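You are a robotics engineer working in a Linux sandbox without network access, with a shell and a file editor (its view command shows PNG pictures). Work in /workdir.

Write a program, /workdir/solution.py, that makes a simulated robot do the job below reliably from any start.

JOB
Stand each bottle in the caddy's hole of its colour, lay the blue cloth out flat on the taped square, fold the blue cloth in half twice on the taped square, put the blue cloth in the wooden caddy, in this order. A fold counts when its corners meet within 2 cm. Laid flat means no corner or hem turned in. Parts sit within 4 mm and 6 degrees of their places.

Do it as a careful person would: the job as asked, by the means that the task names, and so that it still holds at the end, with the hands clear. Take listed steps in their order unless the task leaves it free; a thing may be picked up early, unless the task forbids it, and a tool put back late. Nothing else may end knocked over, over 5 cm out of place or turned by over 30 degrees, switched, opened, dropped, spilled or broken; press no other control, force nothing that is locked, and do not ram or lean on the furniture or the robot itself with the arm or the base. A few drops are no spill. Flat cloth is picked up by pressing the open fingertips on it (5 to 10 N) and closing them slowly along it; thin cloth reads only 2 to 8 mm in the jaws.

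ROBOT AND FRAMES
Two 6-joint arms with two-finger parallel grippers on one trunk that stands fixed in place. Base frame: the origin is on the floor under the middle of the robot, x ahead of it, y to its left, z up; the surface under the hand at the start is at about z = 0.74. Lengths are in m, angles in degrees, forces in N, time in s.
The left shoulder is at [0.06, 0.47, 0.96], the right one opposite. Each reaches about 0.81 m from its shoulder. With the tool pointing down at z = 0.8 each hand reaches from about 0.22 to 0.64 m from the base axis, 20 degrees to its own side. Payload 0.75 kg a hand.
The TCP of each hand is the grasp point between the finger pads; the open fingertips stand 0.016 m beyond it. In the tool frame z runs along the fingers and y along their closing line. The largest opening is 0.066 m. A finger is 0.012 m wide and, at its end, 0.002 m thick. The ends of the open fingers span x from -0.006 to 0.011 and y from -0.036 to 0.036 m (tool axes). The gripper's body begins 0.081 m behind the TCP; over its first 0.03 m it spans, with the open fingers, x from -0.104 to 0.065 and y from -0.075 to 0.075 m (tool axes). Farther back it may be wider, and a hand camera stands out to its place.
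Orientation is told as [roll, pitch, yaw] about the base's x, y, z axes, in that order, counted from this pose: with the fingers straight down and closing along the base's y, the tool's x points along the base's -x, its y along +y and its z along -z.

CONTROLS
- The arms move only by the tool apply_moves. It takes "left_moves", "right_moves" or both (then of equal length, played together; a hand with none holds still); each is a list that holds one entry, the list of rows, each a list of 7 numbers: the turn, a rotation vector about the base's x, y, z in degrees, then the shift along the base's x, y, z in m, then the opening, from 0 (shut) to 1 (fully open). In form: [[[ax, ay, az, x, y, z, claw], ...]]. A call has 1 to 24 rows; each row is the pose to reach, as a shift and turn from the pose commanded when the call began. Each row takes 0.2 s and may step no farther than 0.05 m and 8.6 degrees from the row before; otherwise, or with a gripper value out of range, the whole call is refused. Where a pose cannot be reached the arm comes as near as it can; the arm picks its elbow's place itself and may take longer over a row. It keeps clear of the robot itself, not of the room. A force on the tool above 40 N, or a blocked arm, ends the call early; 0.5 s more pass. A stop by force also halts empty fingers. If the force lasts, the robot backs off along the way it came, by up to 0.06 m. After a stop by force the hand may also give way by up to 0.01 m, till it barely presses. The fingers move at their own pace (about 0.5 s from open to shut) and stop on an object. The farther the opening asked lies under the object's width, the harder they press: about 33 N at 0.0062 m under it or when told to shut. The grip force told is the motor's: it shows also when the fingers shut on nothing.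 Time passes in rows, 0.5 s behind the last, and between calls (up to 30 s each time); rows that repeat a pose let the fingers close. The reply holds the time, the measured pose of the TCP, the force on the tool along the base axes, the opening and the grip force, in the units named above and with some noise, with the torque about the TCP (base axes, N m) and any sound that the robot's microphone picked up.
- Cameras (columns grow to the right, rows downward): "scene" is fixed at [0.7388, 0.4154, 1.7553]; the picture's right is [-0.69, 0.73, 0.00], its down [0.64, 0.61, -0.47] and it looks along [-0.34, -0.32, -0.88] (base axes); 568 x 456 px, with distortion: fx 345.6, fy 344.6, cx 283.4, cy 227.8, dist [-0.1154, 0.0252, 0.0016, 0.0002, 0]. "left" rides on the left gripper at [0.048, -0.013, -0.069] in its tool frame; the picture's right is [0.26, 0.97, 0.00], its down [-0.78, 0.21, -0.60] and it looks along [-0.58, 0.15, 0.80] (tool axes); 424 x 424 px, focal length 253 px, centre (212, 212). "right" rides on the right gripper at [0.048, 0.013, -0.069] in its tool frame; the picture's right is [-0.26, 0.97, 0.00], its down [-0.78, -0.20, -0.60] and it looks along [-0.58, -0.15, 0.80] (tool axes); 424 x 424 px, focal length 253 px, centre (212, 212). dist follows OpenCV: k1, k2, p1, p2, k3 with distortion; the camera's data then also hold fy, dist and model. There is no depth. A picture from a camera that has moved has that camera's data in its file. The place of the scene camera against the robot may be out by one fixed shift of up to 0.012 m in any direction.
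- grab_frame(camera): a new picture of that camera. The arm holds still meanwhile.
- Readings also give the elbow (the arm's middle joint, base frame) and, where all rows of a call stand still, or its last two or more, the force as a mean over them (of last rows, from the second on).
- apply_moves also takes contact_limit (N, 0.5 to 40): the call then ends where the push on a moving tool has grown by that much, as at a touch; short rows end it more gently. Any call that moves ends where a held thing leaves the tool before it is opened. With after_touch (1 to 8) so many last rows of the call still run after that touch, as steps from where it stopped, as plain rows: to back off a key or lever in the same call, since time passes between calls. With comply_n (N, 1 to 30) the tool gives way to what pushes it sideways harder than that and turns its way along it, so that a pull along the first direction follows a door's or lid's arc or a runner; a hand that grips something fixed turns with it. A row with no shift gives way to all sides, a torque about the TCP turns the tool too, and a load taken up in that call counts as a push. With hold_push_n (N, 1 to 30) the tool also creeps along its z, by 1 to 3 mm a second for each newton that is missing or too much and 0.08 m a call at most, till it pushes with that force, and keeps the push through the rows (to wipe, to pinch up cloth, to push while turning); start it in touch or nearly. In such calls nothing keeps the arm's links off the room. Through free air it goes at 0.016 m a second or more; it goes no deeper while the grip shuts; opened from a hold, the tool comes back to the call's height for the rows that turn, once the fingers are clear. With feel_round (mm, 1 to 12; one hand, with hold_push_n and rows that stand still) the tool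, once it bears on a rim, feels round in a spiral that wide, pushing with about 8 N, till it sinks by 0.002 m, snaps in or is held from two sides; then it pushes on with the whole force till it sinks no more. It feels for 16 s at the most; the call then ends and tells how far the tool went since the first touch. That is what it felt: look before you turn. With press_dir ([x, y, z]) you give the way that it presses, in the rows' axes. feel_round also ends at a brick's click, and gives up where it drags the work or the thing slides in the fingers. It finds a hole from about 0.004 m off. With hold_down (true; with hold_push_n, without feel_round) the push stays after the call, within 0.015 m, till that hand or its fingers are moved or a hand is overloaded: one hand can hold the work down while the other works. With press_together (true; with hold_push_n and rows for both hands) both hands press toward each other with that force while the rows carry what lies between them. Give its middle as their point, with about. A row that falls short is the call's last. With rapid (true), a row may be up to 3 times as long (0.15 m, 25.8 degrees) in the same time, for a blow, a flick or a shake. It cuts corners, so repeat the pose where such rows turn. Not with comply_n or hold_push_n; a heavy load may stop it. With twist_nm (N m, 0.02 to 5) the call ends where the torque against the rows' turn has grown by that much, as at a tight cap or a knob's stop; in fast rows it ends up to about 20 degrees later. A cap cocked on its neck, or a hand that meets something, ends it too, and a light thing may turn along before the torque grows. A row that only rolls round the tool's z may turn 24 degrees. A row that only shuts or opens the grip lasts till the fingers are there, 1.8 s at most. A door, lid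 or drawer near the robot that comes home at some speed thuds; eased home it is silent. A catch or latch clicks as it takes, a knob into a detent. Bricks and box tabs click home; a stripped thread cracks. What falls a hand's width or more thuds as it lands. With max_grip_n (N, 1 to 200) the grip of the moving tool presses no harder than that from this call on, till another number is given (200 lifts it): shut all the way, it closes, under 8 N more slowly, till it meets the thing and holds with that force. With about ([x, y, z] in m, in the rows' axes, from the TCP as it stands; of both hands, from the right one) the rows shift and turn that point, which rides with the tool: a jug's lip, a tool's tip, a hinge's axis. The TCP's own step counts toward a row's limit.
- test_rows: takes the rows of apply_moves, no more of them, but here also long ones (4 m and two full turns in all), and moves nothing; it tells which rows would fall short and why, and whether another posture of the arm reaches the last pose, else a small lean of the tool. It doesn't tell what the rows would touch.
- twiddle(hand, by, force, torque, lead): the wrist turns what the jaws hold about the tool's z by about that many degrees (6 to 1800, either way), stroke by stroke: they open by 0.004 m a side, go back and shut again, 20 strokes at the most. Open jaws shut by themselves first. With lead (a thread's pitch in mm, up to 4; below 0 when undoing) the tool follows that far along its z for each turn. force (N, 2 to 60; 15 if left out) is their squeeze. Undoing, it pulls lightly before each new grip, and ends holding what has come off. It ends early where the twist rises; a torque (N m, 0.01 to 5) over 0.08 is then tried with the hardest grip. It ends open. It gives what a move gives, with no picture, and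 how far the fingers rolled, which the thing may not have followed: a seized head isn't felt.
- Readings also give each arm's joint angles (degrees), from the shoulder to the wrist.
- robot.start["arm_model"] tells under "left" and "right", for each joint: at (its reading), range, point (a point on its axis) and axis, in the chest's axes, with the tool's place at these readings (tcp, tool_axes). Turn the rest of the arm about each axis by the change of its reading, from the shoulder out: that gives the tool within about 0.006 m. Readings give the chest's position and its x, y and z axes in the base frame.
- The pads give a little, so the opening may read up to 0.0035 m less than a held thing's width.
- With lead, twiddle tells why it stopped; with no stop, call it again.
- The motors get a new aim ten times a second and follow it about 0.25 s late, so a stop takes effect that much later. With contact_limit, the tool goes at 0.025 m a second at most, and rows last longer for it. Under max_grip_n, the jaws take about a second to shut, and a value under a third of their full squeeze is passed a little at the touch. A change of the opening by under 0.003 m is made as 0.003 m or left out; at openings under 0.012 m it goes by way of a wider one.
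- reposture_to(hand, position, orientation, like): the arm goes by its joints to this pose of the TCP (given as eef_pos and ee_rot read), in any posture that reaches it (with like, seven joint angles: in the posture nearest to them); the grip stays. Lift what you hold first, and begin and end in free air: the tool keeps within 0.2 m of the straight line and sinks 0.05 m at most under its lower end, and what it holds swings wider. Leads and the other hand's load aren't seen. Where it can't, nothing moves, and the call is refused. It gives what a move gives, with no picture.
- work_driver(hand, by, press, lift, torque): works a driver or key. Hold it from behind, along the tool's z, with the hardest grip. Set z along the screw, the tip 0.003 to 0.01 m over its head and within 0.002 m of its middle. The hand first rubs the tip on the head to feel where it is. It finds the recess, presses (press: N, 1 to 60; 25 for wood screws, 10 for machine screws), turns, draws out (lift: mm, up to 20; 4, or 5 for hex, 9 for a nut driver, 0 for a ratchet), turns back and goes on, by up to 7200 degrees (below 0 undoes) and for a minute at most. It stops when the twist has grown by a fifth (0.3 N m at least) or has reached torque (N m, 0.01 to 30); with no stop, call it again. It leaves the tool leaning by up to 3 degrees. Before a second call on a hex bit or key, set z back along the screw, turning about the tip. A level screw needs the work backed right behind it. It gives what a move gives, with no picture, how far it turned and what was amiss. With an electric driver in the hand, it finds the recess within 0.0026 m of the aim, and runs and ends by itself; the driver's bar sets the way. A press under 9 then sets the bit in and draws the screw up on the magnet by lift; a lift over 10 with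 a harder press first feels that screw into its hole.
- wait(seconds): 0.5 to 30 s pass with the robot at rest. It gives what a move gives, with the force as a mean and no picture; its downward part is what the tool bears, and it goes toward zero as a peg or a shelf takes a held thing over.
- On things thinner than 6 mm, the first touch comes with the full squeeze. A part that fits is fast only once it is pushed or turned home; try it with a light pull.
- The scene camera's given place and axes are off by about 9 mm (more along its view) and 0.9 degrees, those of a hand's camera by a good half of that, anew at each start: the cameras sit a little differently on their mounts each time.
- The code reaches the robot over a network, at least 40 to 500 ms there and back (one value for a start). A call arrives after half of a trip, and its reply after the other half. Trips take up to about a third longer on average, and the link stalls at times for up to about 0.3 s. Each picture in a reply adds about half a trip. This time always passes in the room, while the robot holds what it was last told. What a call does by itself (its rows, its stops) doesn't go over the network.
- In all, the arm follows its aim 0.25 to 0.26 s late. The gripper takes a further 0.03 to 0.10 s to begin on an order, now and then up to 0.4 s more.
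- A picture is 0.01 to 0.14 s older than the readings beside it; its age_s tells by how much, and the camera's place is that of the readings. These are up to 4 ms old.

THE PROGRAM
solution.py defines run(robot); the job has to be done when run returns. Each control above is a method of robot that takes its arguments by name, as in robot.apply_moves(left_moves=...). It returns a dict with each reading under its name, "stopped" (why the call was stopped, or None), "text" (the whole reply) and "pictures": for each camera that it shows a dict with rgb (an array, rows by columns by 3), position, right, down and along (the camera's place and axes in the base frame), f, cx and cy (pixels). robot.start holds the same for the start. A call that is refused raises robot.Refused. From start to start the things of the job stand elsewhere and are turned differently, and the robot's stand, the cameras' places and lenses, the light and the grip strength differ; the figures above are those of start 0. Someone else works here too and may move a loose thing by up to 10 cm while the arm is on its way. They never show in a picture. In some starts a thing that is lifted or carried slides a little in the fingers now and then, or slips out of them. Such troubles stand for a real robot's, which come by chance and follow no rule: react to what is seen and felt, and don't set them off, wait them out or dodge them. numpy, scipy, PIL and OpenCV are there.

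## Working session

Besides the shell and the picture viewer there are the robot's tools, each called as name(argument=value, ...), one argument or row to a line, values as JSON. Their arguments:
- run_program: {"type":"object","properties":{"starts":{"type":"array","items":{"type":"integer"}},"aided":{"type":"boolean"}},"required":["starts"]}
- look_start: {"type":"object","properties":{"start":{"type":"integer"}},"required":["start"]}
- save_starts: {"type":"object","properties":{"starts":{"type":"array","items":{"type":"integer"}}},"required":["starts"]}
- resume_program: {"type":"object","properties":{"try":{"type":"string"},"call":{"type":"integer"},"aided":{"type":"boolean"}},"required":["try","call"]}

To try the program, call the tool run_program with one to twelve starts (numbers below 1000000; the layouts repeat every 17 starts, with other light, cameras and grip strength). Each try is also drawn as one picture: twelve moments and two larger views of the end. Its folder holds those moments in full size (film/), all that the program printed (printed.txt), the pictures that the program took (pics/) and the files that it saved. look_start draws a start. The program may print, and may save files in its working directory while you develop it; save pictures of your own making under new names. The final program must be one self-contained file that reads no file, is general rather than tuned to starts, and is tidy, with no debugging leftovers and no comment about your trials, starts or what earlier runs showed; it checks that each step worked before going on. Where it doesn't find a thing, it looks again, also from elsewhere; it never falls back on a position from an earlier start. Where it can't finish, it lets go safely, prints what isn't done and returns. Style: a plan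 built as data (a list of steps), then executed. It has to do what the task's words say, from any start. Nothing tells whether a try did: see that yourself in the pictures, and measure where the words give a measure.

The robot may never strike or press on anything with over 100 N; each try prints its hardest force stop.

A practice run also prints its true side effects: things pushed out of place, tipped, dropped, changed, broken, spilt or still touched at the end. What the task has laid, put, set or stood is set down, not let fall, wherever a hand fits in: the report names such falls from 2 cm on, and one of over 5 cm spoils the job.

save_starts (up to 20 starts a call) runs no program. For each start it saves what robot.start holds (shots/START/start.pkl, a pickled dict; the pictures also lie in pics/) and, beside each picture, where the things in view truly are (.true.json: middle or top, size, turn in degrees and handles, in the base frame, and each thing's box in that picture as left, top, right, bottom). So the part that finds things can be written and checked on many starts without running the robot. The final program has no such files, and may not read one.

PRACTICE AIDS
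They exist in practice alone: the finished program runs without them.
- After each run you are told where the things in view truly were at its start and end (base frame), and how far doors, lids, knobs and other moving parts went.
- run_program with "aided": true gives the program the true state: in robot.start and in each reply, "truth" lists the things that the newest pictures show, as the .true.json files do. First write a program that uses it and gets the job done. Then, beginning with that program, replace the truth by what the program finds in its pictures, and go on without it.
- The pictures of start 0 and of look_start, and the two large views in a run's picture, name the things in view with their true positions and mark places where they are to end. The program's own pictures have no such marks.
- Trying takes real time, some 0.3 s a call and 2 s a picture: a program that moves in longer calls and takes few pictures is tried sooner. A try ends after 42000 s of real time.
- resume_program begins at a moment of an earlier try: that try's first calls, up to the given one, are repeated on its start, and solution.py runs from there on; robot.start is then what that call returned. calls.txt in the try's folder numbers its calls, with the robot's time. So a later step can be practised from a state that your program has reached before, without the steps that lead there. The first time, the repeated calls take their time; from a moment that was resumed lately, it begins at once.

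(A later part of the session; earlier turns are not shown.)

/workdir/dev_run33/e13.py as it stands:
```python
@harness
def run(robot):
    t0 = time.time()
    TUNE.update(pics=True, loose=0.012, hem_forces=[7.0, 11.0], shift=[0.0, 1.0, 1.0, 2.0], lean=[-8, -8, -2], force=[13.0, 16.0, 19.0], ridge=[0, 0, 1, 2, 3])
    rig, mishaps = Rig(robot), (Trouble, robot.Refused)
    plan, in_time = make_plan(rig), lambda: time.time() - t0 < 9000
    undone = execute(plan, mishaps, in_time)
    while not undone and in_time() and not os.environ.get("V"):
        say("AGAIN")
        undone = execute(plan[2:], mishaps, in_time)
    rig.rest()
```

```bash
cd /workdir/dev; mkdir -p ../dev_run34; cp m*.py devlog.py e13.py e15.py ../dev_run34/; sed -n 222,300p m5_cloth.py; echo ......; diff ../dev_run33/m5_cloth.py m5_cloth.py
```

```text
        if not all(p.least < p.arm.opening < p.most for p in pinches):
            self.move(leg(rows=5, **goals(push=light)), leg(**goals(push=light)), leg(0.015, **goals(0.03)), free=False)
            raise Trouble("the fingers have not caught the cloth")
        self.move(leg(0.012, rows=2, **{h: to(at(self.arms[h].pose()[0], 0.026), claw=0.0) for h in hands}))
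        for pinch in pinches:  #dev
            TUNE["pics"] and (self.rig.look(pinch.hand, "up"), report_hold(pinch))  #dev
        self.check_holds(hands)
        self.misses = 0

    def let_go(self, hands):
        """Opens the fingers a little and draws them off the cloth, the way they point."""
        def drawn(back, rise, more):
            return {h: to(self.arms[h].aim[0] - back * self.arms[h].pose()[1][:, 2] + rise * UP,
                          claw=(self.arms[h].opening + more) / JAW) for h in hands}

        say("   set", cloth_mm(), spread_of(), "tilt", [np.round(np.degrees(np.arcsin(self.arms[h].pose()[1][:2, 2]))).tolist() for h in hands])  #dev
        self.move(leg(rows=2, **drawn(0, 0.002, 0.012)), leg(**{h: to() for h in hands}), leg(0.012, **drawn(0.035, 0.002, 0.012)),
                  leg(0.03, **drawn(0.05, 0.06, 0.028)), free=False)

    def heap_on_square(self, hand):
        """Carries the cloth that hangs from one hand to the square, and draws it out there."""
        mirror = [1, SIDE[hand]]
        self.move(leg(0.03, **{hand: to(at(self.arms[hand].aim[0], 0.3))}), leg(**{OTHER[hand]: resting(OTHER[hand])}),
                  leg(**{hand: to(at(np.array([-0.1, -0.05]) * mirror, 0.27), tool(-45 * SIDE[hand]))}),
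                  leg(0.035, **{hand: to(at(np.array([0.03, 0.05]) * mirror, 0.05))}),
                  leg(0.03, **{hand: to(at(np.array([0.07, 0.08]) * mirror, 0.02))}))
        self.let_go([hand])

    def set_free(self):
        """Lays down what the hands still hold, and lifts them off."""
        holding = [hand for hand in HANDS if self.holds(hand)]
        places = {hand: self.arms[hand].aim[0] for hand in HANDS}
        empty = {h: to(at(places[h], max(0.14, places[h][2] - TABLE)), claw=1.0) for h in HANDS if h not in holding}
        if empty:
            self.move(leg(rows=2, **{h: to(claw=max(self.arms[h].claw, 0.5)) for h in empty}), leg(0.03, **empty))
        if len(holding) == 1 and (places[holding[0]][2] > TABLE + 0.1 or (np.abs(places[holding[0]][:2]) > SQUARE_HALF).any()):
            self.heap_on_square(holding[0])
        elif holding:
            middle = np.mean([places[h][:2] for h in holding], 0)
            shift = np.clip(middle, -0.08, 0.08) - middle
            try:
                self.move(leg(0.03, **{h: to(places[h] + np.r_[shift / 2, 0]) for h in holding}),
                          leg(0.03, **{h: to(at(places[h][:2] + shift, 0.015)) for h in holding}), free=False)
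            except Stopped:
                self.let_go(holding[:1])
                raise
            self.let_go(holding)

    def draw_in(self, carry, length, y, glide, tilt):
        """Lets the hanging cloth down beyond the table's edge and draws it in; the edge smooths its lower corners."""
        self.check_holds(HANDS)
        stations = ((-0.03, length - 0.005), (-0.012, length - 0.04), (0.2 * length, 0.45 * length),
                    (0.45 * length, 0.27 * length), (length - 0.008, glide))
        return [carry.leg([TABLE_EDGE + x, y], height, 0, tilt, 0.008 + length / 14) for x, height in stations]

    # Bringing it to the square.

    def middle_pinch(self, heap, whim):
        """A pinch with both fingertips on the cloth, as near its middle as may be. whim: a shift and a turn off that."""
        spots = [spot for spot in grid(heap.centre, 0.16, 0.02) if heap.depth(spot) > 0.012]
        for spot in sorted(spots, key=lambda spot: dist(spot, heap.centre + whim[:2])):
            arm = self.arms[HANDS[int(spot[1] < 0)]]
            for turn in (0, -45, 45):
                yaw = arm.facing(spot) + whim[2] + turn
                options = self.feasible(Pinch(arm, spot, along(yaw + 90), 0.0, JAW, yaw, lean, 3) for lean in LEANS)
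                if options:
                    return easiest(options)
        raise Trouble("the cloth is out of reach")

    def fetch(self):
        """Takes the cloth by its middle and lays it on the square."""
        whim = self.chance.uniform(-1, 1, 3) * [0.03, 0.03, 80] * (self.misses > 0)
        pinch = self.middle_pinch(self.find(), whim)
        for height in (0.22, 0.14):
            hand = pinch.hand
            self.move(leg(**{hand: to(at(pinch.place, height), pinch.R, 1.0), OTHER[hand]: resting(OTHER[hand])}),
                      leg(**{hand: to()}))
            heap = Outline([self.rig.look(hand)], pinch.place, 0.22)
            if not heap.found:
......
6,7c6,7
< # A hem is taken this near its corners, or else farther along it.
< NEAR_CORNER, OFF_CORNER = 0.016, 0.035
---
> # A pinch leaves a crease, and a creased corner curls: so the cloth is taken this far from its corners.
> OFF_CORNER, HEM_BITE = 0.035, 0.028
9c9,10
< RIDGES = ((0.02, 0.039), (0.028, 0.046), (0.013, 0.039), (0.02, 0.054))
---
> RIDGES = ((0.02, 0.039), (0.028, 0.046), (0.02, 0.054))
> DOUBLE_RIDGES = ((0.02, 0.054), (0.02, 0.062), (0.024, 0.048))
32,33c33,34
<         # How hard it presses, how far the hand follows the outer finger, and how thick the catch must read.
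<         self.force, self.sweep, self.least = PRESS, 0.0, 0.0004
---
>         # How hard it presses, how far the hand follows the outer finger, and how thick the catch may read.
>         self.force, self.sweep, self.least, self.most = PRESS, 0.0, 0.0004, JAW
51c52
<     def __init__(self, arm, edge, outward, bite, sense, lean, layers=1, vertex=None, margin=0.02):
---
>     def __init__(self, arm, edge, outward, bite, sense, lean, layers=1, margin=0.02):
54c55
<         self.R, self.bite, self.sense, self.vertex = tilted(self.R, heading(outward), 1 + layers), bite, sense, vertex
---
>         self.R, self.bite = tilted(self.R, heading(outward), 1 + layers), bite
60c61
<     def __init__(self, arm, edge, outward, ridge, yaw, lean, layers):
---
>     def __init__(self, arm, edge, outward, ridge, yaw, lean, layers=1, vertex=None):
62c63
<         self.berth, self.force = 0.02, PRESS if layers == 1 else FIRM_PRESS
---
>         self.berth, self.vertex = 0.02, vertex
158,160c159,160
<     def pinches(self, hand, edge, outward, bite, senses=(1, -1), **more):
<         return self.feasible(EdgePinch(self.arms[hand], edge, outward, bite, sense, lean, **more)
<                              for sense, lean in product(senses, LEANS))
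---
>     def edge_pinches(self, hand, edge, outward, bite, sense, **more):
>         return self.feasible(EdgePinch(self.arms[hand], edge, outward, bite, sense, lean, **more) for lean in LEANS)
207a208,209
>         stage = lambda tag: TUNE["pics"] and pinches[0].layers in (2, 4) and [self.rig.look(p.hand, tag) for p in pinches]  #dev
>         stage("pressed")  #dev
210c212,213
<         for share in (1.0, 0.5, 0.0):
---
>         stage("narrow")  #dev
>         for share, grip in ((1.0, CLOTH_GRIP), (0.5, CLOTH_GRIP), (0.0, 200)):
212c215
<             self.move(leg(**shut), leg(rows=2, **shut), free=False, max_grip_n=CLOTH_GRIP)
---
>             self.move(leg(**shut), leg(rows=2, **shut), free=False, max_grip_n=grip)
218c221,222
<         if not all(p.arm.opening > p.least for p in pinches):
---
>         stage("shut")  #dev
>         if not all(p.least < p.arm.opening < p.most for p in pinches):
258,259c262,267
<             self.move(leg(0.03, **{h: to(places[h] + np.r_[shift / 2, 0]) for h in holding}),
<                       leg(0.03, **{h: to(at(places[h][:2] + shift, 0.015)) for h in holding}), free=False)
---
>             try:
>                 self.move(leg(0.03, **{h: to(places[h] + np.r_[shift / 2, 0]) for h in holding}),
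>                           leg(0.03, **{h: to(at(places[h][:2] + shift, 0.015)) for h in holding}), free=False)
>             except Stopped:
>                 self.let_go(holding[:1])
>                 raise
309c317
<         R = tool(heading(way) - 90 * side)
---
>         R = tool(heading(-way))
320,322c328,332
<         """The pinches at a pointed place, each with how little it is liked."""
<         return [(pinch.awkwardness + abs(turn) / 25 + 1.5 * (pinch.sense != SIDE[hand]), pinch) for turn in (0, -25, 25)
<                 for pinch in self.pinches(hand, vertex.place, along(heading(vertex.outward) + turn), 0.03, vertex=vertex)]
---
>         """The pinches for a ridge that runs toward a pointed place, each with how little it is liked."""
>         arm, ridge = self.arms[hand], (OFF_CORNER, RIDGES[0][1])
>         return [(pinch.awkwardness + abs(turn) / 25 + back / 180, pinch) for turn, back in product((0, -25, 25), (0, 180))
>                 for pinch in self.feasible(RidgePinch(arm, vertex.place, vertex.outward, ridge, heading(-vertex.outward) + turn + back,
>                                                       lean, vertex=vertex) for lean in LEANS)]
338,339c348,349
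<             if length > 0.29:
<                 dislike = min(dislike + 1.5, 2 * flaw + 60 * max(0.0, span - 0.265) + 100 * max(0.0, 0.21 - span))
---
>             if length > 0.285:
>                 dislike = min(dislike + 1.5, 2 * flaw + 60 * max(0.0, span - 0.25) + 100 * max(0.0, 0.195 - span))
358c368
<             if length > 0.24 or passes == 3:
---
>             if length > 0.235 or passes == 3:
362c372
<         carry = self.hang_taut(dict.fromkeys(HANDS, tool(0)), 0.36)
---
>         carry = self.hang_taut({hand: tool(-90 * SIDE[hand], 8) for hand in HANDS}, 0.36)
392c402
<     def hem_pinches(self, left, right, outward, bite, inset):
---
>     def hem_pinches(self, left, right, outward):
398c408
<             options.append(self.pinches(hand, corner.place + inset * inward, outward, bite, [sense], vertex=corner if inset == NEAR_CORNER else None))
---
>             options.append(self.edge_pinches(hand, corner.place + OFF_CORNER * inward, outward, HEM_BITE, sense))
404,406c414,415
<         """The two pinches for the likeliest hem that the hands can take, and how far from its ends they are; or None."""
<         options, bite = [], self.chance.choice((0.023, 0.028))
<         inset = self.chance.choice((NEAR_CORNER, OFF_CORNER)) if outline.area > 0.6 * CLOTH.prod() else NEAR_CORNER
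---
>         """The two pinches for the likeliest hem that the hands can take, or None."""
>         options = []
409c418
<             best = self.hem_pinches(*sorted((first, second), key=lambda vertex: -vertex.place[1]), outward, bite, inset)
---
>             best = self.hem_pinches(*sorted((first, second), key=lambda vertex: -vertex.place[1]), outward)
412c421
<                 options.append((doubt + best[0] / 2 + (1 + self.spreads) * self.chance.random(), (best[1], inset)))
---
>                 options.append((doubt + best[0] / 2 + (1 + self.spreads) * self.chance.random(), best[1]))
415c424
<     def spread(self, pair, inset):
---
>     def spread(self, pair):
418c427
<         say("SPREAD", round(inset * 1000), "bite", pair[0].bite, "sense", pair[0].sense, "force", pair[0].force, [np.round(p.edge, 3) for p in pair])  #dev
---
>         say("SPREAD", round(OFF_CORNER * 1000), "bite", pair[0].bite, "sense", round(wrap(pair[0].yaw - heading(pair[0].outward)) / -90), "force", pair[0].force, [np.round(p.edge, 3) for p in pair])  #dev
421,422c430,431
<         carry = self.hang_taut({p.hand: tool(-90 * SIDE[p.hand], max(p.lean, 8)) for p in pair}, 0.277 - 2 * inset)
<         depth = np.clip(CLOTH.sum() - dist(*(arm.pose()[0] for arm in self.arms.values())) - 2 * inset, *CLOTH)
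---
>         carry = self.hang_taut({p.hand: tool(-90 * SIDE[p.hand], max(p.lean, 8)) for p in pair}, 0.277 - 2 * OFF_CORNER)
>         depth = np.clip(CLOTH.sum() - dist(*(arm.pose()[0] for arm in self.arms.values())) - 2 * OFF_CORNER, *CLOTH)
445c454
<             return self.spread(*hem)
---
>             return self.spread(hem)
458c467
<         say("FOLD 1", "Q")  #dev
---
>         say("FOLD 1", "Q"); SPY.fold_at = SPY.n  #dev
463,464c472,473
<         pair = (RidgePinch(self.arms["left"], left, across, ridge, heading(-across), 16, 1),
<                 RidgePinch(self.arms["right"], right, -across, ridge, heading(across), 16, 1))
---
>         pair = (RidgePinch(self.arms["left"], left, across, ridge, heading(-across), 16),
>                 RidgePinch(self.arms["right"], right, -across, ridge, heading(across), 16))
493c502
<         outline, ridge = self.outline(), RIDGES[self.misses % len(RIDGES)]
---
>         outline, ridge = self.outline(), DOUBLE_RIDGES[self.misses % len(DOUBLE_RIDGES)]
498,505c507,511
<         # The half that ends on top is drawn out a little in laying it down.
<         shift = 0.004 * along(heading(way) - 90)
<         trial = {k: self.chance.choice(TUNE[k]) for k in ("shift", "lean", "force", "ridge")}  #dev
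<         shift, ridge = shift * trial["shift"], RIDGES[(self.misses + trial["ridge"]) % len(RIDGES)]  #dev
<         for lean in (-8, -2, 4, 10):
<             lean = max(lean, trial["lean"])  #dev
<             pair = (RidgePinch(self.arms["left"], hems + shift, -way, ridge, heading(way), 30 + lean, 2),
<                     RidgePinch(self.arms["right"], fold + shift, way, ridge, heading(way), lean, 2))
---
>         trial = {k: self.chance.choice(TUNE[k]) for k in ("force", "ridge")}  #dev
>         ridge = DOUBLE_RIDGES[(self.misses + trial["ridge"]) % len(DOUBLE_RIDGES)]  #dev
>         for lean in (-8, -4, 0, 4):
>             pair = (RidgePinch(self.arms["left"], hems, -way, ridge, heading(way), 30, 2),
>                     RidgePinch(self.arms["right"], fold, way, ridge, heading(way), lean, 2))
509,510c515,516
<         pair[0].least = (0.0039, 0.0039, 0.0033, 0.0033, 0.0004)[min(self.misses, 4)]
<         pair[0].least = (0.0033, 0.0033, 0.0004)[min(self.misses, 2)] if TUNE["loose"] else pair[0].least  #dev
---
>         if self.misses < 3:
>             pair[0].least, pair[0].most = 0.0033, 0.007
512c518
<         say("FOLD 2", np.round(hems, 3), np.round(fold, 3), round(heading(way)), "lean", lean, "ridge", ridge, "shift", trial["shift"], "force", trial["force"])  #dev
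---
>         say("FOLD 2", np.round(hems, 3), np.round(fold, 3), round(heading(way)), "lean", lean, "ridge", ridge, "force", trial["force"])  #dev
514a521
>         self.move(leg(right=to(R=tool(heading(way), -10))))
535c542,543
<         pinch = easiest(self.pinches("right", edge, outward, 0.034, [-1], layers=4, margin=0.01))
---
>         pinch = easiest(self.edge_pinches("right", edge, outward, 0.034, -1, layers=4, margin=0.01))
>         pinch = easiest(self.edge_pinches("right", edge, outward, self.chance.choice(TUNE["bite"]), -1, layers=4, margin=0.01)); say("   bite", pinch.bite)  #dev
```

```bash
cd /workdir/dev; cat m6_plan.py; cat e13.py; cat devlog.py; cat m3_see_cloth.py
```

```text
# ---------------------------------------------------------------- the plan

TIME_LIMIT = 3800.0


class Step(NamedTuple):
    """One part of the job. act is repeated till is_done sees its result; set_free tidies up after a mishap."""

    name: str
    is_done: Callable
    act: Callable
    set_free: Callable
    tries: int
    # Whether the step can only begin on what the one before it has left.
    builds_on_last: bool = False


def make_plan(rig):
    bottles = Bottles(rig)
    cloth = Cloth(rig, bottles)
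    return [
        Step("find the taped square", rig.has_bearings, rig.get_bearings, rig.rest, 3),
        Step("stand each bottle in its hole", bottles.all_stand, bottles.stand_next, bottles.set_free, 20),
        Step("lay the cloth flat on the square", cloth.is_flat, cloth.flatten, cloth.set_free, 60),
        Step("fold the cloth in half", cloth.is_halved, cloth.fold_once, cloth.set_free, 18, True),
        Step("fold the cloth in half again", cloth.is_quartered, cloth.fold_twice, cloth.set_free, 30, True),
        Step("put the cloth in the caddy", cloth.is_stowed, cloth.stow, cloth.set_free, 12, True),
        Step("take the hands clear", rig.is_resting, rig.rest, rig.rest, 2),
    ]


def execute(plan, mishaps, in_time):
    """Works through the plan, going back where an earlier result is lost; gives the steps left undone."""
    index, tries = 0, [0] * len(plan)
    while index < len(plan):
        step = plan[index]
        try:
            if step.is_done():
                say("DONE", step.name); SPY.save()  #dev
                index += 1
                continue
            if step.builds_on_last and not plan[index - 1].is_done():
                index -= 1
                continue
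            if tries[index] >= step.tries or not in_time():
                break
            step.act()
        except mishaps as mishap:
            print(f"{step.name}: {mishap}")
            say("MISHAP", step.name, mishap)  #dev
            for _ in range(3):
                with suppress(*mishaps):
                    step.set_free()
                    break
        tries[index] += 1
        if tries[index] > step.tries:
            break
    return plan[index:]


def run(robot):
    rig, mishaps = Rig(robot), (Trouble, robot.Refused)
    undone = execute(make_plan(rig), mishaps, lambda: rig.time < TIME_LIMIT)
    if undone:
        with suppress(*mishaps):
            rig.rest()
    print("Not done: " + "; ".join(step.name for step in undone) if undone else "All steps are done.")
@harness
def run(robot):
    t0 = time.time()
    TUNE.update(pics=True, loose=0.012, hem_forces=[7.0, 11.0], shift=[0.0, 1.0, 1.0, 2.0], lean=[-8, -8, -2], force=[13.0, 16.0, 19.0], ridge=[0, 0, 1, 2, 3])
    rig, mishaps = Rig(robot), (Trouble, robot.Refused)
    plan, in_time = make_plan(rig), lambda: time.time() - t0 < 9000
    undone = execute(plan, mishaps, in_time)
    while not undone and in_time() and not os.environ.get("V"):
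        say("AGAIN")
        undone = execute(plan[2:], mishaps, in_time)
    rig.rest()
# ---------------------------------------------------------------- development harness (not in the final program)
import os, pickle, re, time, traceback
np.set_printoptions(suppress=True, linewidth=200, precision=4)
START = int((re.findall(r"start(\d+)", os.getcwd()) or [0])[-1])
OUT = open("out.txt", "w") if "runs" in os.getcwd() else None
SPY = None
TUNE = dict(pics=False, loose=0.0, hem_forces=[7.0], force=[7.0], ridge=[0], bite=[0.034])

def close_up(cloth, corner, tag):
    hand, yaw = ("left", -45) if tag == "corner" else ("right", -100)
    cloth.rig.move(leg(**{hand: to(at(corner + 0.012 * along(yaw), 0.09), tool(yaw), 1.0)}), leg(**{hand: to()}))
    cloth.rig.look(hand, tag)

def say(*a):
    print(f"[{SPY.n} t={SPY.t}]" if SPY else "", *a, file=OUT, flush=True)

class Spy:
    def __init__(self, robot):
        global SPY
        SPY = self
        self.robot, self.start, self.Refused = robot, robot.start, robot.Refused
        self.n, self.t, self.truth, self.log, self.calls, self.tag = 0, 0, robot.start.get("truth"), [], [], ""
        self.last, self.origin, self.known, self.rig = robot.start, np.array([0.432, 0, 0]), {}, None
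        self.note(robot.start)
    def note(self, r):
        if "left_eef_pos" in r: self.last, self.t = r, r["t"]
        for x in r.get("truth") or []:
            self.known[x["name"] + (" top" if "top" in x else "")] = x
            if x["name"] == "taped square": self.origin = np.array([*x["top"][:2], 0])
    def __getattr__(self, name):
        def call(**k):
            r = getattr(self.robot, name)(**k)
            self.n += 1
            self.note(r)
            self.calls.append((name, k, {a: b for a, b in r.items() if a != "pictures"}))
            if r.get("stopped"): say("STOPPED", r["stopped"])
            extra = [l for l in r.get("text", "").split("\n") if name != "grab_frame" and l and not l.startswith(("t:", "left_", "right_", "chest", "left joints", "right joints"))]
            if extra: say("   ", extra)
            return r
        return call
    def cloth(self):
        c = self.known.get("blue cloth")
        return None if c is None else np.array(c["own_corners"]) - self.origin
    def save(self):
        pickle.dump(self.log, open("log.pkl", "wb"))
        pickle.dump(dict(start=self.start, calls=self.calls), open("calls.pkl", "wb"))

_look = Rig.look
def logged_look(self, camera, tag=""):
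    view = _look(self, camera)
    if SPY:
        SPY.rig = self
        state = {k: v for k, v in view.__dict__.items() if k in ("p", "R", "focal", "centre", "lens", "tool")}
        SPY.log.append(dict(n=SPY.n, t=SPY.t, cam=camera, tag=tag or SPY.tag, jpg=cv2.imencode(".jpg", view.rgb, [cv2.IMWRITE_JPEG_QUALITY, 96, cv2.IMWRITE_JPEG_SAMPLING_FACTOR, cv2.IMWRITE_JPEG_SAMPLING_FACTOR_444])[1], view=state, clear=np.packbits(view.clear > 0.5),
                            truth=dict(SPY.known), origin=SPY.origin, hands={h: (*a.pose(), a.opening) for h, a in self.arms.items()},
                            cal=(self.calibration.errors, self.calibration.evidence, self.calibration.information.astype(np.float64), self.calibration.rough_stand)))
    return view
Rig.look = logged_look

def show(rig, tag, *hands):
    for h in hands or HANDS:
        a = rig.arms[h]; p, R = a.pose()
        say(tag, h, "p", p, "miss mm", np.round((p - a.aim[0]) * 1000, 1), "deg", round(turn_between(R, a.aim[1]), 1), "F", a.force, "op", a.opening)

def truth_of(colour, place):
    x = SPY.known.get(colour + " squeeze bottle")
    return None if x is None or place is None else (np.round((place - (np.array(x["centre"]) - SPY.origin)[:2]) * 1000, 1).tolist(), round(x["centre"][2] - 0.794, 4), x["tilt"])

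def report_bottles(b):
    c = SPY.known.get("wooden caddy")
    say("BOTTLES caddy", np.round(b.caddy.middle, 4), round(b.caddy.yaw, 1), "".join(k[0] for k in b.caddy.colours), "true", c and np.array(c["centre"]) - SPY.origin - [0.0825, 0, 0], "stood", {k: truth_of(k, b.caddy.hole(k)) for k in b.stood}, "loose", {k: truth_of(k, p) for k, p in b.loose.items()})

def cloth_mm():
    C = SPY.cloth()
    return None if C is None else np.round((C - at([0, 0])) * 1000).astype(int).tolist()

def report_cloth(o):
    SPY.log[-1]["tag"], SPY.log[-2]["tag"] = "surveyr", "surveyl"
    say("SURVEY open", SPY.known.get("blue cloth", {}).get("lies_open"), cloth_mm(), "area", round(o.area / 0.265 ** 2, 2), o.found and [np.round(np.array(x) * k).astype(int).tolist() for x, k in zip((o.sides, o.skew, o.gaps), (1000, 1, 1000))])

def report_hold(pinch):
    C = SPY.cloth()
    say("   hold", pinch.hand, "op", round(pinch.arm.opening * 1000, 1), "grip", pinch.arm.grip, "corners at", None if C is None else np.round(np.linalg.norm(C - pinch.arm.pose()[0], axis=1) * 1000).astype(int).tolist())

def harness(body):
    def run(robot):
        spy = Spy(robot)
        t = time.time()
        try:
            body(spy)
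        except Exception:
            say(traceback.format_exc()); print("EXCEPTION")
        finally:
            say("real seconds", round(time.time() - t)); spy.save()
    return run

def resumed(robot, folder, call):
    """A rig and its parts as they were at that call of an earlier try."""
    old = pickle.load(open(f"/workdir/runs/{folder}/calls.pkl", "rb"))
    log = [e for e in pickle.load(open(f"/workdir/runs/{folder}/log.pkl", "rb")) if e["n"] <= call]
    robot.start = old["start"]
    robot.known, robot.origin = dict(log[-1]["truth"]), log[-1]["origin"]
    rig = Rig(robot)
    cache = f"/workdir/tmp/cal_{folder}.pkl"
    cal = log[-1].get("cal") or (pickle.load(open(cache, "rb")) if os.path.exists(cache) else None)
    c = rig.calibration
    rig.square_found = True
    if cal:
        c.errors, c.evidence, c.information, c.rough_stand = cal
    else:
        c.rough_stand = np.r_[-robot.origin[:2], 0]
        for hand, arm in rig.arms.items():
            rig.calibrate_mount(arm, View(old["start"]["pictures"][hand]))
    reply = robot.wait(seconds=0.5)
    for arm in rig.arms.values():
        arm.read(reply); arm.resume(); arm.claw = min(1.0, arm.opening / JAW)
        if cal: arm.mount_known, arm.calibrations = True, 3
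    if not cal:
        rig.get_bearings()
        pickle.dump((c.errors, c.evidence, c.information, c.rough_stand), open(cache, "wb"))
    bottles = Bottles(rig)
    bottles.caddy = Caddy((np.array(robot.known["wooden caddy"]["centre"]) - robot.origin)[:2] - [0.0825, 0], 0.0, ["black", "teal", "violet", "white"])
    bottles.stood = set(COLOURS)
    return rig, bottles, Cloth(rig, bottles)

def spread_of(C=None):
    C = SPY.cloth() if C is None else C
    D = cdist(C, C) * 1000
    return np.round(D[np.triu_indices(4, 1)]).astype(int).tolist()
# ---------------------------------------------------------------- seeing the cloth

CLOTH = np.array([0.256, 0.274])
HEAP_AREA, STRIDE = 0.006, 0.002


def blueness(view):
    """Per pixel: about 1 on the blue cloth, 0 or less on the table and the other things."""
    red, green, blue = np.moveaxis(view.log - view.grey, -1, 0)
    return np.minimum(blue - red, 2.6 * (blue - green))


def side_of(points):
    """The line through a stretch of outline, its direction from first to last, and how much it wavers."""
    line = fit_line(points)
    way = np.array([line[1], -line[0]])
    return line, way * np.sign(way @ (points[-1] - points[0]) + 1e-12), float(np.std(points @ line[:2]))


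class Vertex:
    """A pointed place of an outline, with the ways along its two sides."""

    def __init__(self, points, index):
        self.index = index
        sides = [side_of(points[(index + sign * np.arange(3, 18)) % len(points)]) for sign in (-1, 1)]
        self.ways = np.array([side[1] for side in sides])
        self.angle = (heading(self.ways[0]) - heading(self.ways[1])) % 360
        self.outward = -along(heading(self.ways[1]) + self.angle / 2)
        self.apex = crossing(sides[0][0], sides[1][0])
        self.blunt = float(np.linalg.norm(points - self.apex, axis=1).min())
        self.waver = sides[0][2] + sides[1][2]
        self.place = self.apex if self.blunt < 0.005 else points[index]

    @property
    def unlike_corner(self):
        """Below about 2 for a corner of the cloth that lies free."""
        return abs(self.angle - 88) / 15 + max(0.0, self.blunt - 0.0015) / 0.0015 + self.waver / 0.0012


class Outline:
    """The cloth's outline on the table, anticlockwise, as far as all the views agree on it."""

    def __init__(self, views, centre=(0.0, 0.0), reach=0.32, height=0.002):
        cell = reach / 250
        run = np.arange(-250, 251) * cell
        places = at(np.asarray(centre)[:2] + np.stack(np.meshgrid(run, run), -1), height)
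        blue = np.full(places.shape[:2], np.inf)
        for view in views:
            shade, clear = np.moveaxis(view.sample(np.dstack([blueness(view), view.clear]), places), -1, 0)
            blue = np.where(clear > 0.99, np.minimum(blue, shade), blue)
        unseen = np.isinf(blue)
        unseen[[0, -1]] = unseen[:, [0, -1]] = True
        mask = cv2.morphologyEx((~unseen & (blue > 0.27)).astype(np.uint8), cv2.MORPH_CLOSE, np.ones((3, 3), np.uint8))
        contours = cv2.findContours(mask, cv2.RETR_EXTERNAL, cv2.CHAIN_APPROX_NONE)[0]
        contour = max(contours, key=cv2.contourArea, default=None)
        self.area = 0.0 if contour is None else cv2.contourArea(contour) * cell ** 2
        self.found, self.vertices = self.area > 0.0008, []
        if not self.found:
            return
        moments = cv2.moments(contour)
        self.centre = places[0, 0, :2] + cell * np.array([moments["m10"], moments["m01"]]) / moments["m00"]
        ring = gaussian_filter1d(contour[::-1, 0].astype(float), 0.0012 / cell, axis=0, mode="wrap")
        lengths = np.r_[0, np.cumsum(np.linalg.norm(np.diff(ring, axis=0), axis=1))] * cell
        ring = np.stack([np.interp(np.arange(0, lengths[-1], STRIDE), lengths, column) for column in ring.T], -1)
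        self.points = places[0, 0, :2] + cell * ring
        self.true_edge = read_pixels(cv2.dilate(unseen.astype(np.float32), np.ones((5, 5), np.uint8)), ring) < 0.01
        back, on = np.roll(self.points, 10, 0) - self.points, np.roll(self.points, -10, 0) - self.points
        angles = np.degrees(np.arctan2(back[:, 1], back[:, 0]) - np.arctan2(on[:, 1], on[:, 0])) % 360
        pointed = (angles < 145) & (angles == minimum_filter1d(angles, 19, mode="wrap"))
        pointed &= minimum_filter1d(self.true_edge, 21, mode="wrap")
        self.vertices = [Vertex(self.points, index) for index in np.flatnonzero(pointed)]

    def depth(self, place):
        """How far a place lies inside the outline; below zero outside it."""
        return cv2.pointPolygonTest(self.points.astype(np.float32) * 1000, tuple(1000 * float(x) for x in place[:2]), True) / 1000

    def hems(self):
        """(doubt, corner, corner) for the pairs of vertices that may be the two ends of one hem, anticlockwise."""
        found = []
        for first, second in permutations(self.vertices, 2):
            chord, length = second.place - first.place, dist(second.place, first.place)
            aims = abs(wrap(heading(first.ways[1]) - heading(chord))) + abs(wrap(heading(second.ways[0]) - heading(-chord)))
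            stretch = np.roll(self.points, -first.index, 0)[:(second.index - first.index) % len(self.points) + 1]
            bulge = np.abs((stretch - first.place) @ along(heading(chord) - 90)).max()
            misfit = max(0.0, CLOTH[0] - length) / 0.02 + max(0.0, length - CLOTH[1]) / 0.005
            flaws = sorted(min(vertex.unlike_corner, 5.0) for vertex in (first, second))
            doubt = aims / 18 + min(bulge, 0.04) / 0.025 + misfit + flaws[0] / 1.5 + flaws[1] / 4
            if doubt < 7.5:
                found.append((doubt, first, second))
        return found

    @cached_property
    def box(self):
        """The near right, far right, far left and near left corner of the smallest rectangle around the outline."""
        corners = cv2.boxPoints(cv2.minAreaRect(self.points.astype(np.float32) * 1000)).astype(float) / 1000
        return np.array(sorted(corners, key=lambda corner: (heading(corner - corners.mean(0)) + 180) % 360))

    @property
    def sides(self):
        """The box's length away from the robot, and across."""
        return np.linalg.norm(self.box[[1, 3]] - self.box[0], axis=1)

    @property
    def skew(self):
        return heading(self.box[1] - self.box[0])

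    @property
    def gaps(self):
        """How far the box's corners lie off the cloth."""
        return np.array([-self.depth(corner) for corner in self.box])

    def corners(self):
        """The vertices at the box's four corners."""
        if len(self.vertices) < 4:
            raise Trouble("the cloth shows no four corners")
        return [min(self.vertices, key=lambda vertex: dist(vertex.place, corner)) for corner in self.box]

    def is_spread(self, slack):
        """Whether the outline is as long and as wide as the whole cloth, and fills its box."""
        return (np.sort(self.sides) > CLOTH - slack).all() and self.area > (0.965 - 4 * slack) * self.sides.prod()

    def is_on_square(self):
        return (np.abs(self.points).max(0) < SQUARE_HALF + 0.005).all() and abs(self.skew) < 12
```

```bash
cd /workdir/dev; python3 t72.py 033 2>&1 | cut -c1-220 | head -60; echo; python3 t59.py 033 2>&1 | cut -c1-220 | head -40
```

```text
033:53 302  ['7.6']
     hover  x [13 -4 -6 -2] y [11 -3 -6 -2] z [1 1 2 5] 25/25
     up     x [12 -4 -5 -2] y [13 -4 -7 -2] z [1 1 2 5] 26/26
     hangr  x [14 -5 -7 -2] y [10 -3 -5 -2] z [1 1 2 5] 25/25
     end    x [ 8 -4 -5  1] y [10 -3 -5 -1] z [ 6  6  9 11] 19/20
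033:55 243  ['7.7']
     hover  x [ 4 -1 -1 -2] y [ 1 -5  5 -1] z [1 2 3 5] 10/10
     up     x [ 3 -1 -2 -1] y [ 4 -4  2 -2] z [1 2 3 5] 8/9
     hangr  x [ 4 -2  0 -2] y [ 3 -4  3 -3] z [1 2 3 4] 9/9
     end    x [ 3 -2 -1 -1] y [ 5 -1  1 -4] z [ 6  7  8 10] 9/10
033:55 516  ['4.1']
     hover  x [ 36 -12 -15  -8] y [17 -4 -3 -9] z [ 1  1  2 17] 54/54
     up     x [ 38 -13 -16  -7] y [14 -3 -2 -8] z [ 1  1  3 18] 56/56
     hangr  x [ 54 -14 -20 -20] y [-4  1  4 -2] z [10  1  3 17] 73/73
     end    x [ 25 -10 -12  -3] y [ 7  0  1 -7] z [ 6  6  9 24] 37/37
033:56 439  ['10.8']
     hover  x [ 4  1 -5  0] y [ 4  4 -2 -8] z [ 1  2  6 24] 12/26
     up     x [  2  -1 -10   9] y [  8   8  -2 -12] z [ 1  1  8 21] 22/30
     hangr  x [ 4  0 -9  6] y [  6   7  -2 -12] z [ 1  1  8 16] 19/24
     end    x [ 4  0 -6  2] y [  6   7  -2 -12] z [ 6  6 11 31] 19/31
033:59 401  ['8.8']
     hover  x [-1 -3 -3  8] y [  4   0   4 -10] z [ 1  1  8 21] 17/26
     up     x [-1 -4 -5  9] y [  7   3   4 -14] z [ 1  1  7 20] 23/30
     hangr  x [-1 -3 -5 10] y [  6   2   3 -12] z [ 1  1  7 19] 21/27
     end    x [-2 -3 -5 11] y [  9   4   1 -13] z [ 6  7 13 25] 25/31
033:61 341  ['4.6']
     hover  x [17 -7 -5 -4] y [-9  2  4  3] z [2 1 2 6] 26/26
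     up     x [ 13 -10  -8   6] y [-10   2   4   2] z [ 2  1  2 10] 25/25
     hangr  x [ 12 -10  -9   7] y [-13   1   3   8] z [3 1 2 6] 26/26
     end    x [  7 -10  -8  12] y [-13   4   1   8] z [ 8  7  9 13] 24/24

033:52 [240 ['2.6', '2.9'] ['24.8', '23.2'] mishap
033:52 [257 ['2.3', '10.0'] ['21.0', '21.2'] mishap
033:52 [275 ['3.0', '2.1'] ['24.9', '21.4'] half [14, 17] x [-12 -18   6  23] y [-10 -12  12   9] z [ 1  2  1 13] => 46/47 [[142,155],8,[6,30,25,20]]
033:52 [561 ['2.6', '4.3'] ['23.8', '20.9'] mishap
033:52 [578 ['2.6', '5.5'] ['17.0', '16.0'] mishap
033:52 [594 ['2.4', '0.0'] ['18.2', '18.0'] mishap
033:52 [611 ['3.5', '4.5'] ['20.9', '21.6'] half [13, 30] x [  8 -20   4   8] y [ 22   2 -35  12] z [ 1  1 17 10] => 57/59 [[157,144],0,[29,30,7,21]]
033:53 [282 ['5.0', '3.7'] ['17.1', '16.5'] half [5, 3] x [13 -4 -6 -2] y [11 -3 -6 -2] z [1 1 2 5] => 25/25 [[134,146],3,[12,9,13,13]]
033:53 [478 ['11.8', '10.2'] ['18.1', '17.0'] half [8, 5] x [ 17 -26 -23  33] y [ 39 -39 -34  35] z [2 1 2 3] => 94/94 [172,155],5,[36,24,5,45]]
033:54 [242 ['11.3', '0.5'] ['22.5', '19.3'] half [9, 9] x [ -22   98 -124   46] y [-34  22 -81  93] z [ 6  1 -3  2] => 244/244 [[148,246],-49,[22,87,41,5]]
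033:55 [221 ['6.0', '2.0'] ['15.4', '17.8'] half [3, 3] x [ 4 -1 -1 -2] y [ 1 -5  5 -1] z [1 2 3 5] => 10/10 [[143,132],5,[8,16,8,5]]
033:55 [480 ['0.0', '0.0'] ['18.4', '14.1'] mishap
033:55 [497 ['3.8', '2.3'] ['21.7', '23.0'] half [5, 20] x [ 36 -12 -15  -8] y [17 -4 -3 -9] z [ 1  1  2 17] => 54/54 [[133,149],0,[7,15,21,20]]
033:56 [306 ['3.9', '1.8'] ['17.2', '18.2'] half [10, 1] x [ 30  19 -16 -33] y [  7  18   0 -26] z [1 1 1 1] => 71/71 [[143,121],29,[34,18,5,38]]
033:56 [416 ['3.9', '4.8'] ['16.6', '15.3'] half [5, 19] x [ 4  1 -5  0] y [ 4  4 -2 -8] z [ 1  2  6 24] => 12/26 [[143,133],4,[5,9,10,9]]
033:56 [675 ['3.2', '3.6'] ['20.2', '18.8'] mishap
033:57 [211 ['2.3', '2.0'] ['20.3', '20.4'] mishap
033:57 [228 ['3.1', '2.0'] ['21.8', '21.0'] mishap
033:57 [242 ['3.9', '2.3'] ['17.6', '17.3'] half [19, 13] x [22 -7 -8 -7] y [ 27  -9 -18   1] z [1 1 2 1] => 54/54 [[134,159],0,[13,13,16,24]]
033:57 [366 ['2.3', '0.0'] ['22.9', '20.8'] mishap
033:57 [383 ['12.9', '4.3'] ['21.2', '20.0'] half [20, 39] x [ 24 -22 -17  14] y [ 29 -32 -34  36] z [3 1 2 1] => 76/76 [[167,145],3,[30,23,7,34]]
033:57 [550 ['3.5', '6.6'] ['19.5', '22.3'] half [8, 8] x [-65   2  59   3] y [  4 -48  11  33] z [-664 -668 -739 -719] => 124/145 alse
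033:58 [276 ['2.0', '3.8'] ['20.9', '20.0'] mishap
033:58 [293 ['2.6', '11.0'] ['22.9', '23.1'] mishap
033:58 [309 ['4.1', '11.3'] ['17.0', '17.6'] half [13, 15] x [ 74 -15  -4 -56] y [-42   0  26  16] z [-732 -693 -684 -693] => 141/147 alse
033:59 [229 ['2.2', '3.6'] ['20.1', '17.3'] mishap
033:59 [246 ['2.2', '2.8'] ['24.6', '22.0'] mishap
033:59 [265 ['2.4', '2.8'] ['18.7', '19.4'] half [27, 10] x [ 41  -5 -39   2] y [ 33  15 -65  17] z [1 1 2 6] => 126/126 [[195,151],25,[18,39,33,58]]
033:59 [379 ['11.6', '4.8'] ['24.9', '25.0'] half [7, 20] x [-1 -3 -3  8] y [  4   0   4 -10] z [ 1  1  8 21] => 17/26 [[143,128],-2,[5,7,7,6]]
033:59 [553 ['2.4', '10.0'] ['17.5', '20.0'] mishap
033:59 [570 ['2.2', '2.4'] ['20.0', '22.0'] mishap
033:59 [587 ['2.4', '2.8'] ['17.4', '15.9'] half [32, 18] x [ 60 -56 -13  10] y [ 17 -68  19  33] z [ 1  1  8 12] => 143/143 [[167,163],2,[30,20,12,48]]
033:60 [240 ['2.7', '1.6'] ['21.5', '19.0'] mishap
033:60 [254 ['2.7', '5.9'] ['18.2', '6.3'] mishap
033:60 [273 ['2.4', '8.9'] ['21.7', '19.1'] half [3, 5] x [ 28 -28 -30  32] y [ 44 -43 -42  42] z [1 1 2 3] => 104/104 [182,156],2,[38,31,6,58]]
033:60 [372 ['2.4', '2.2'] ['18.0', '17.3'] mishap
033:60 [386 [] [] mishap
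033:60 [400 ['2.4', '0.0'] ['23.9', '21.6'] mishap
033:60 [414 ['4.6', '4.3'] ['19.6', '14.8'] half [5, 27] x [-2  0 10 -7] y [22 -4 -8 -8] z [1 1 1 3] => 32/32 [[123,165],43,[11,33,4,22]]
033:60 [585 ['2.2', '1.6'] ['21.6', '26.8'] mishap
```

```bash
cd /workdir/dev; python3 t50.py 033 2>&1 | cut -c1-260 | head -40; python3 t75.py 034 2>&1 | cut -c1-240 | head -50
```

```text
== 033_start52 []
   [129  -> 0.3
   [152 F l6.9 -> 0.29
   [193 O l2.0 T0.276 r2.1 -> 0.97 [[275,255],-30,[6,11,15,10]] z [ 1  1  1 11]
   [219 S35 b28 s-1 l2.0 r1.6 -> 1.0 [[274,255],-3,[10,4,10,9]] z [10  6  1  1]
   [240 F1 l2.6 r2.7 -> 0.52 [[137,260],-22,[11,12,4,6]] [ 5 18]
   [257 F2 19.0 l2.6 r2.9 !miss -> 0.5 [[139,254],-19,[10,12,11,14]] [ 20 234 255 217 239  26]
   [275 F2 16.0 l2.3 r10.0 !miss -> 0.51 [[139,253],-24,[10,12,7,9]] [ 17 243 254 229 240  14]
   [297 F2 19.0 l3.0 r2.1 -> 0.28 [[142,155],8,[6,30,25,20]] [21 28 34 42 47  6]
   [329 O r2.6 T0.218 l0.0 !miss -> 0.33
   [366 O r11.6 T0.251 l2.0 -> 0.56
   [393 S16 b28 s1 l5.4 r1.6 -> 0.65
   [417 S16 b28 s-1 l2.1 r2.5 -> 0.97 [[276,256],0,[15,8,31,3]] z [11 15  5  7]
   [443 S35 b28 s-1 l3.2 r7.2 -> 0.99 [[278,255],7,[6,18,7,28]] z [ 1  9  1 13]
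   [472 S16 b23 s-1 l10.8 r2.2 -> 1.0 [[258,276],-3,[8,19,7,15]] z [ 9  1  2 11]
   [489 S16 b23 s-1 l2.0 r0.0 !miss -> 0.97 [[252,274],-9,[5,19,6,15]] z [8 1 2 8]
   [515 S35 b23 s-1 l2.0 r2.4 -> 1.0 [[257,275],1,[20,4,10,4]] z [12  6  1  8]
   [540 S16 b23 s-1 l2.6 r2.0 -> 1.0 [[257,274],-5,[4,18,6,8]] z [4 1 2 6]
   [561 F1 l2.6 r2.6 -> 0.53 [[128,277],-23,[7,8,3,5]] [11 24]
   [578 F2 19.0 l2.6 r4.3 !miss -> 0.52 [[130,276],-27,[13,9,7,5]] [255 265  24  13 250 260]
   [594 F2 13.0 l2.6 r5.5 !miss -> 0.52 [[133,279],-29,[24,12,10,8]] [239 248  31  12 249 259]
   [611 F2 13.0 l2.4 r0.0 !miss -> 0.51 [[132,273],-35,[21,10,8,5]] [242 253  30  13 248 259]
   [633 F2 16.0 l3.5 r4.5 -> 0.3 [[157,144],0,[29,30,7,21]] [13 31 48 34 59 46]
   [662 O l2.2 T0.247 r0.0 !miss -> 0.38
   [694 O l1.8 T0.246 r0.0 !miss -> 0.34
== 033_start53 []
   [114  -> 0.42
   [137 F l2.2 -> 0.28
   [166 O l1.8 T0.279 r0.0 !miss -> 0.38
   [179 O r0.0 !miss -> 0.38
   [222 O r1.6 T0.254 l1.9 -> 0.38
   [261 O r1.9 T0.329 l1.9 -> 0.99 [[278,255],-4,[9,3,13,5]] z [1 5 1 1]
   [282 F1 l2.5 r2.5 -> 0.52 [[139,256],-22,[8,5,5,8]] [3 5]
   [302 F2 13.0 l5.0 r3.7 -> 0.28 [[134,146],3,[12,9,13,13]] [22 26 20  4  5  6]
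   STOW r7.6 -> END [18 20 14  4  7  7]
   [336  -> 0.27
   [355 F r5.0 -> 0.2
   [393 O l2.9 T0.256 r2.5 -> 0.38
   [460 O l2.4 T0.235 r4.2 T0.231 l2.1 T0.335 r1.9 -> 0.99 [[276,255],2,[9,13,11,6]] z [ 1 13  1  1]
   [478 F1 l2.5 r2.2 -> 0.52 [[139,257],-22,[12,3,4,11]] [5 8]
64 335  -8 ridge (0.02, 0.054) force 7.0 ['11.0', '3.6'] [' [0.0122, 0.0041]', ' [0.0122, 0.0041]', ' [0.011, 0.0036]']
    pressed  n346 in LT,LB,RT,RB [-1 -1 -1 -1] op 54.2 54.2 off-middle T -8.0 B -1.3 len 259 266 inset T 24 B 22
    narrow   n349 in LT,LB,RT,RB [13 15 17 18] op 12.2 13.0
    shut     n354 in LT,LB,RT,RB [12 15 18 18] op 11.0 3.6
    surveyl  n359 in LT,LB,RT,RB [-9 -6 -1 -1] op 66.0 66.0
66 360  0 ridge (0.02, 0.062) force 7.0 ['4.2', '4.2'] []
    pressed  n368 in LT,LB,RT,RB [ 1  1 -3 -4] op 61.6 60.2 off-middle T 1.8 B 1.1 len 258 267 inset T 24 B 26
    narrow   n371 in LT,LB,RT,RB [26 25 22 19] op 14.0 12.4
    shut     n374 in LT,LB,RT,RB [33 31 25 19] op 4.2 4.2
    up       n377 in LT,LB,RT,RB [33 26 31 18] op 4.0 4.2
    surveyl  n385 in LT,LB,RT,RB [ 86 118 165 152] op 63.6 64.8
67 330  -8 ridge (0.02, 0.054) force 13.0 ['4.6', '4.2'] []
    pressed  n337 in LT,LB,RT,RB [ 0  0 -1  0] op 54.3 54.3 off-middle T 4.1 B -0.2 len 248 252 inset T 18 B 19
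    narrow   n341 in LT,LB,RT,RB [35 14 12 13] op 13.3 12.5
    shut     n344 in LT,LB,RT,RB [40 15 16 17] op 4.6 4.2
    up       n347 in LT,LB,RT,RB [33 12 24 25] op 4.2 4.2
    surveyl  n356 in LT,LB,RT,RB [ 53  77 180 175] op 66.1 66.1
68 364  -8 ridge (0.02, 0.054) force 13.0 ['2.6', '2.6'] []
    pressed  n374 in LT,LB,RT,RB [0 0 0 1] op 53.5 53.5 off-middle T 4.7 B 0.2 len 254 271 inset T 19 B 20
    narrow   n377 in LT,LB,RT,RB [21 22 15 17] op 11.6 13.2
    shut     n380 in LT,LB,RT,RB [20 20 16 16] op 2.6 2.6
    surveyl  n385 in LT,LB,RT,RB [-4 -4 -1  1] op 63.4 66.0
70 372  4 ridge (0.02, 0.054) force 13.0 ['2.9', '3.1'] []
    pressed  n383 in LT,LB,RT,RB [ 1  1 -4 -2] op 54.2 53.8 off-middle T -5.0 B -0.4 len 268 269 inset T 18 B 21
    narrow   n386 in LT,LB,RT,RB [23 21 15 17] op 13.4 14.4
    shut     n389 in LT,LB,RT,RB [42 26 31 25] op 2.9 3.1
    surveyl  n394 in LT,LB,RT,RB [10 -1  1  2] op 66.0 66.0
71 249  -8 ridge (0.02, 0.054) force 13.0 ['3.4', '9.7'] [' [0.0036, 0.0099]', ' [0.0034, 0.0097]', ' [0.0034, 0.0097]']
    pressed  n256 in LT,LB,RT,RB [ 2  3 -4  0] op 53.6 53.6 off-middle T -8.5 B 6.0 len 229 253 inset T 26 B 9
    narrow   n260 in LT,LB,RT,RB [21 20 11 11] op 12.0 12.4
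    shut     n265 in LT,LB,RT,RB [26 26 19 13] op 3.4 9.7
    up       n268 in LT,LB,RT,RB [28 14 22  8] op 3.4 9.7
    surveyl  n276 in LT,LB,RT,RB [113 222 161  27] op 65.9 63.4
74 384  -8 ridge (0.02, 0.054) force 7.0 ['10.2', '3.9'] [' [0.012, 0.0045]', ' [0.012, 0.0045]', ' [0.0102, 0.0039]']
    pressed  n391 in LT,LB,RT,RB [-1  0 -3 -3] op 53.4 53.4 off-middle T -3.7 B 0.0 len 262 269 inset T 19 B 20
    narrow   n395 in LT,LB,RT,RB [13 14 17 16] op 12.9 12.0
    shut     n400 in LT,LB,RT,RB [18 19 19 16] op 10.2 3.9
    surveyl  n405 in LT,LB,RT,RB [-4 -2 -4 -5] op 66.0 66.0
```

```bash
cd /workdir/dev; cat t40.py | head -40; python3 t40.py 034:66:narrow,shut,up 034:70:narrow,shut 4 424
```

```text
from dl import *
# t40.py run:start:n,n ... cols size  -> raw pictures
ims=[]
for a in sys.argv[1:-2]:
    r,s,ns=a.split(':'); L=load(r,s)
    for n in ns.split(','):
        for e in L:
            if str(e['n'])==n or e['tag']==n:
                im=draw(e,'raw',f'{r}/{s}'); ims.append(cv2.resize(im,None,fx=2,fy=2,interpolation=cv2.INTER_CUBIC))
save(ims,int(sys.argv[-2]),int(sys.argv[-1]))
```

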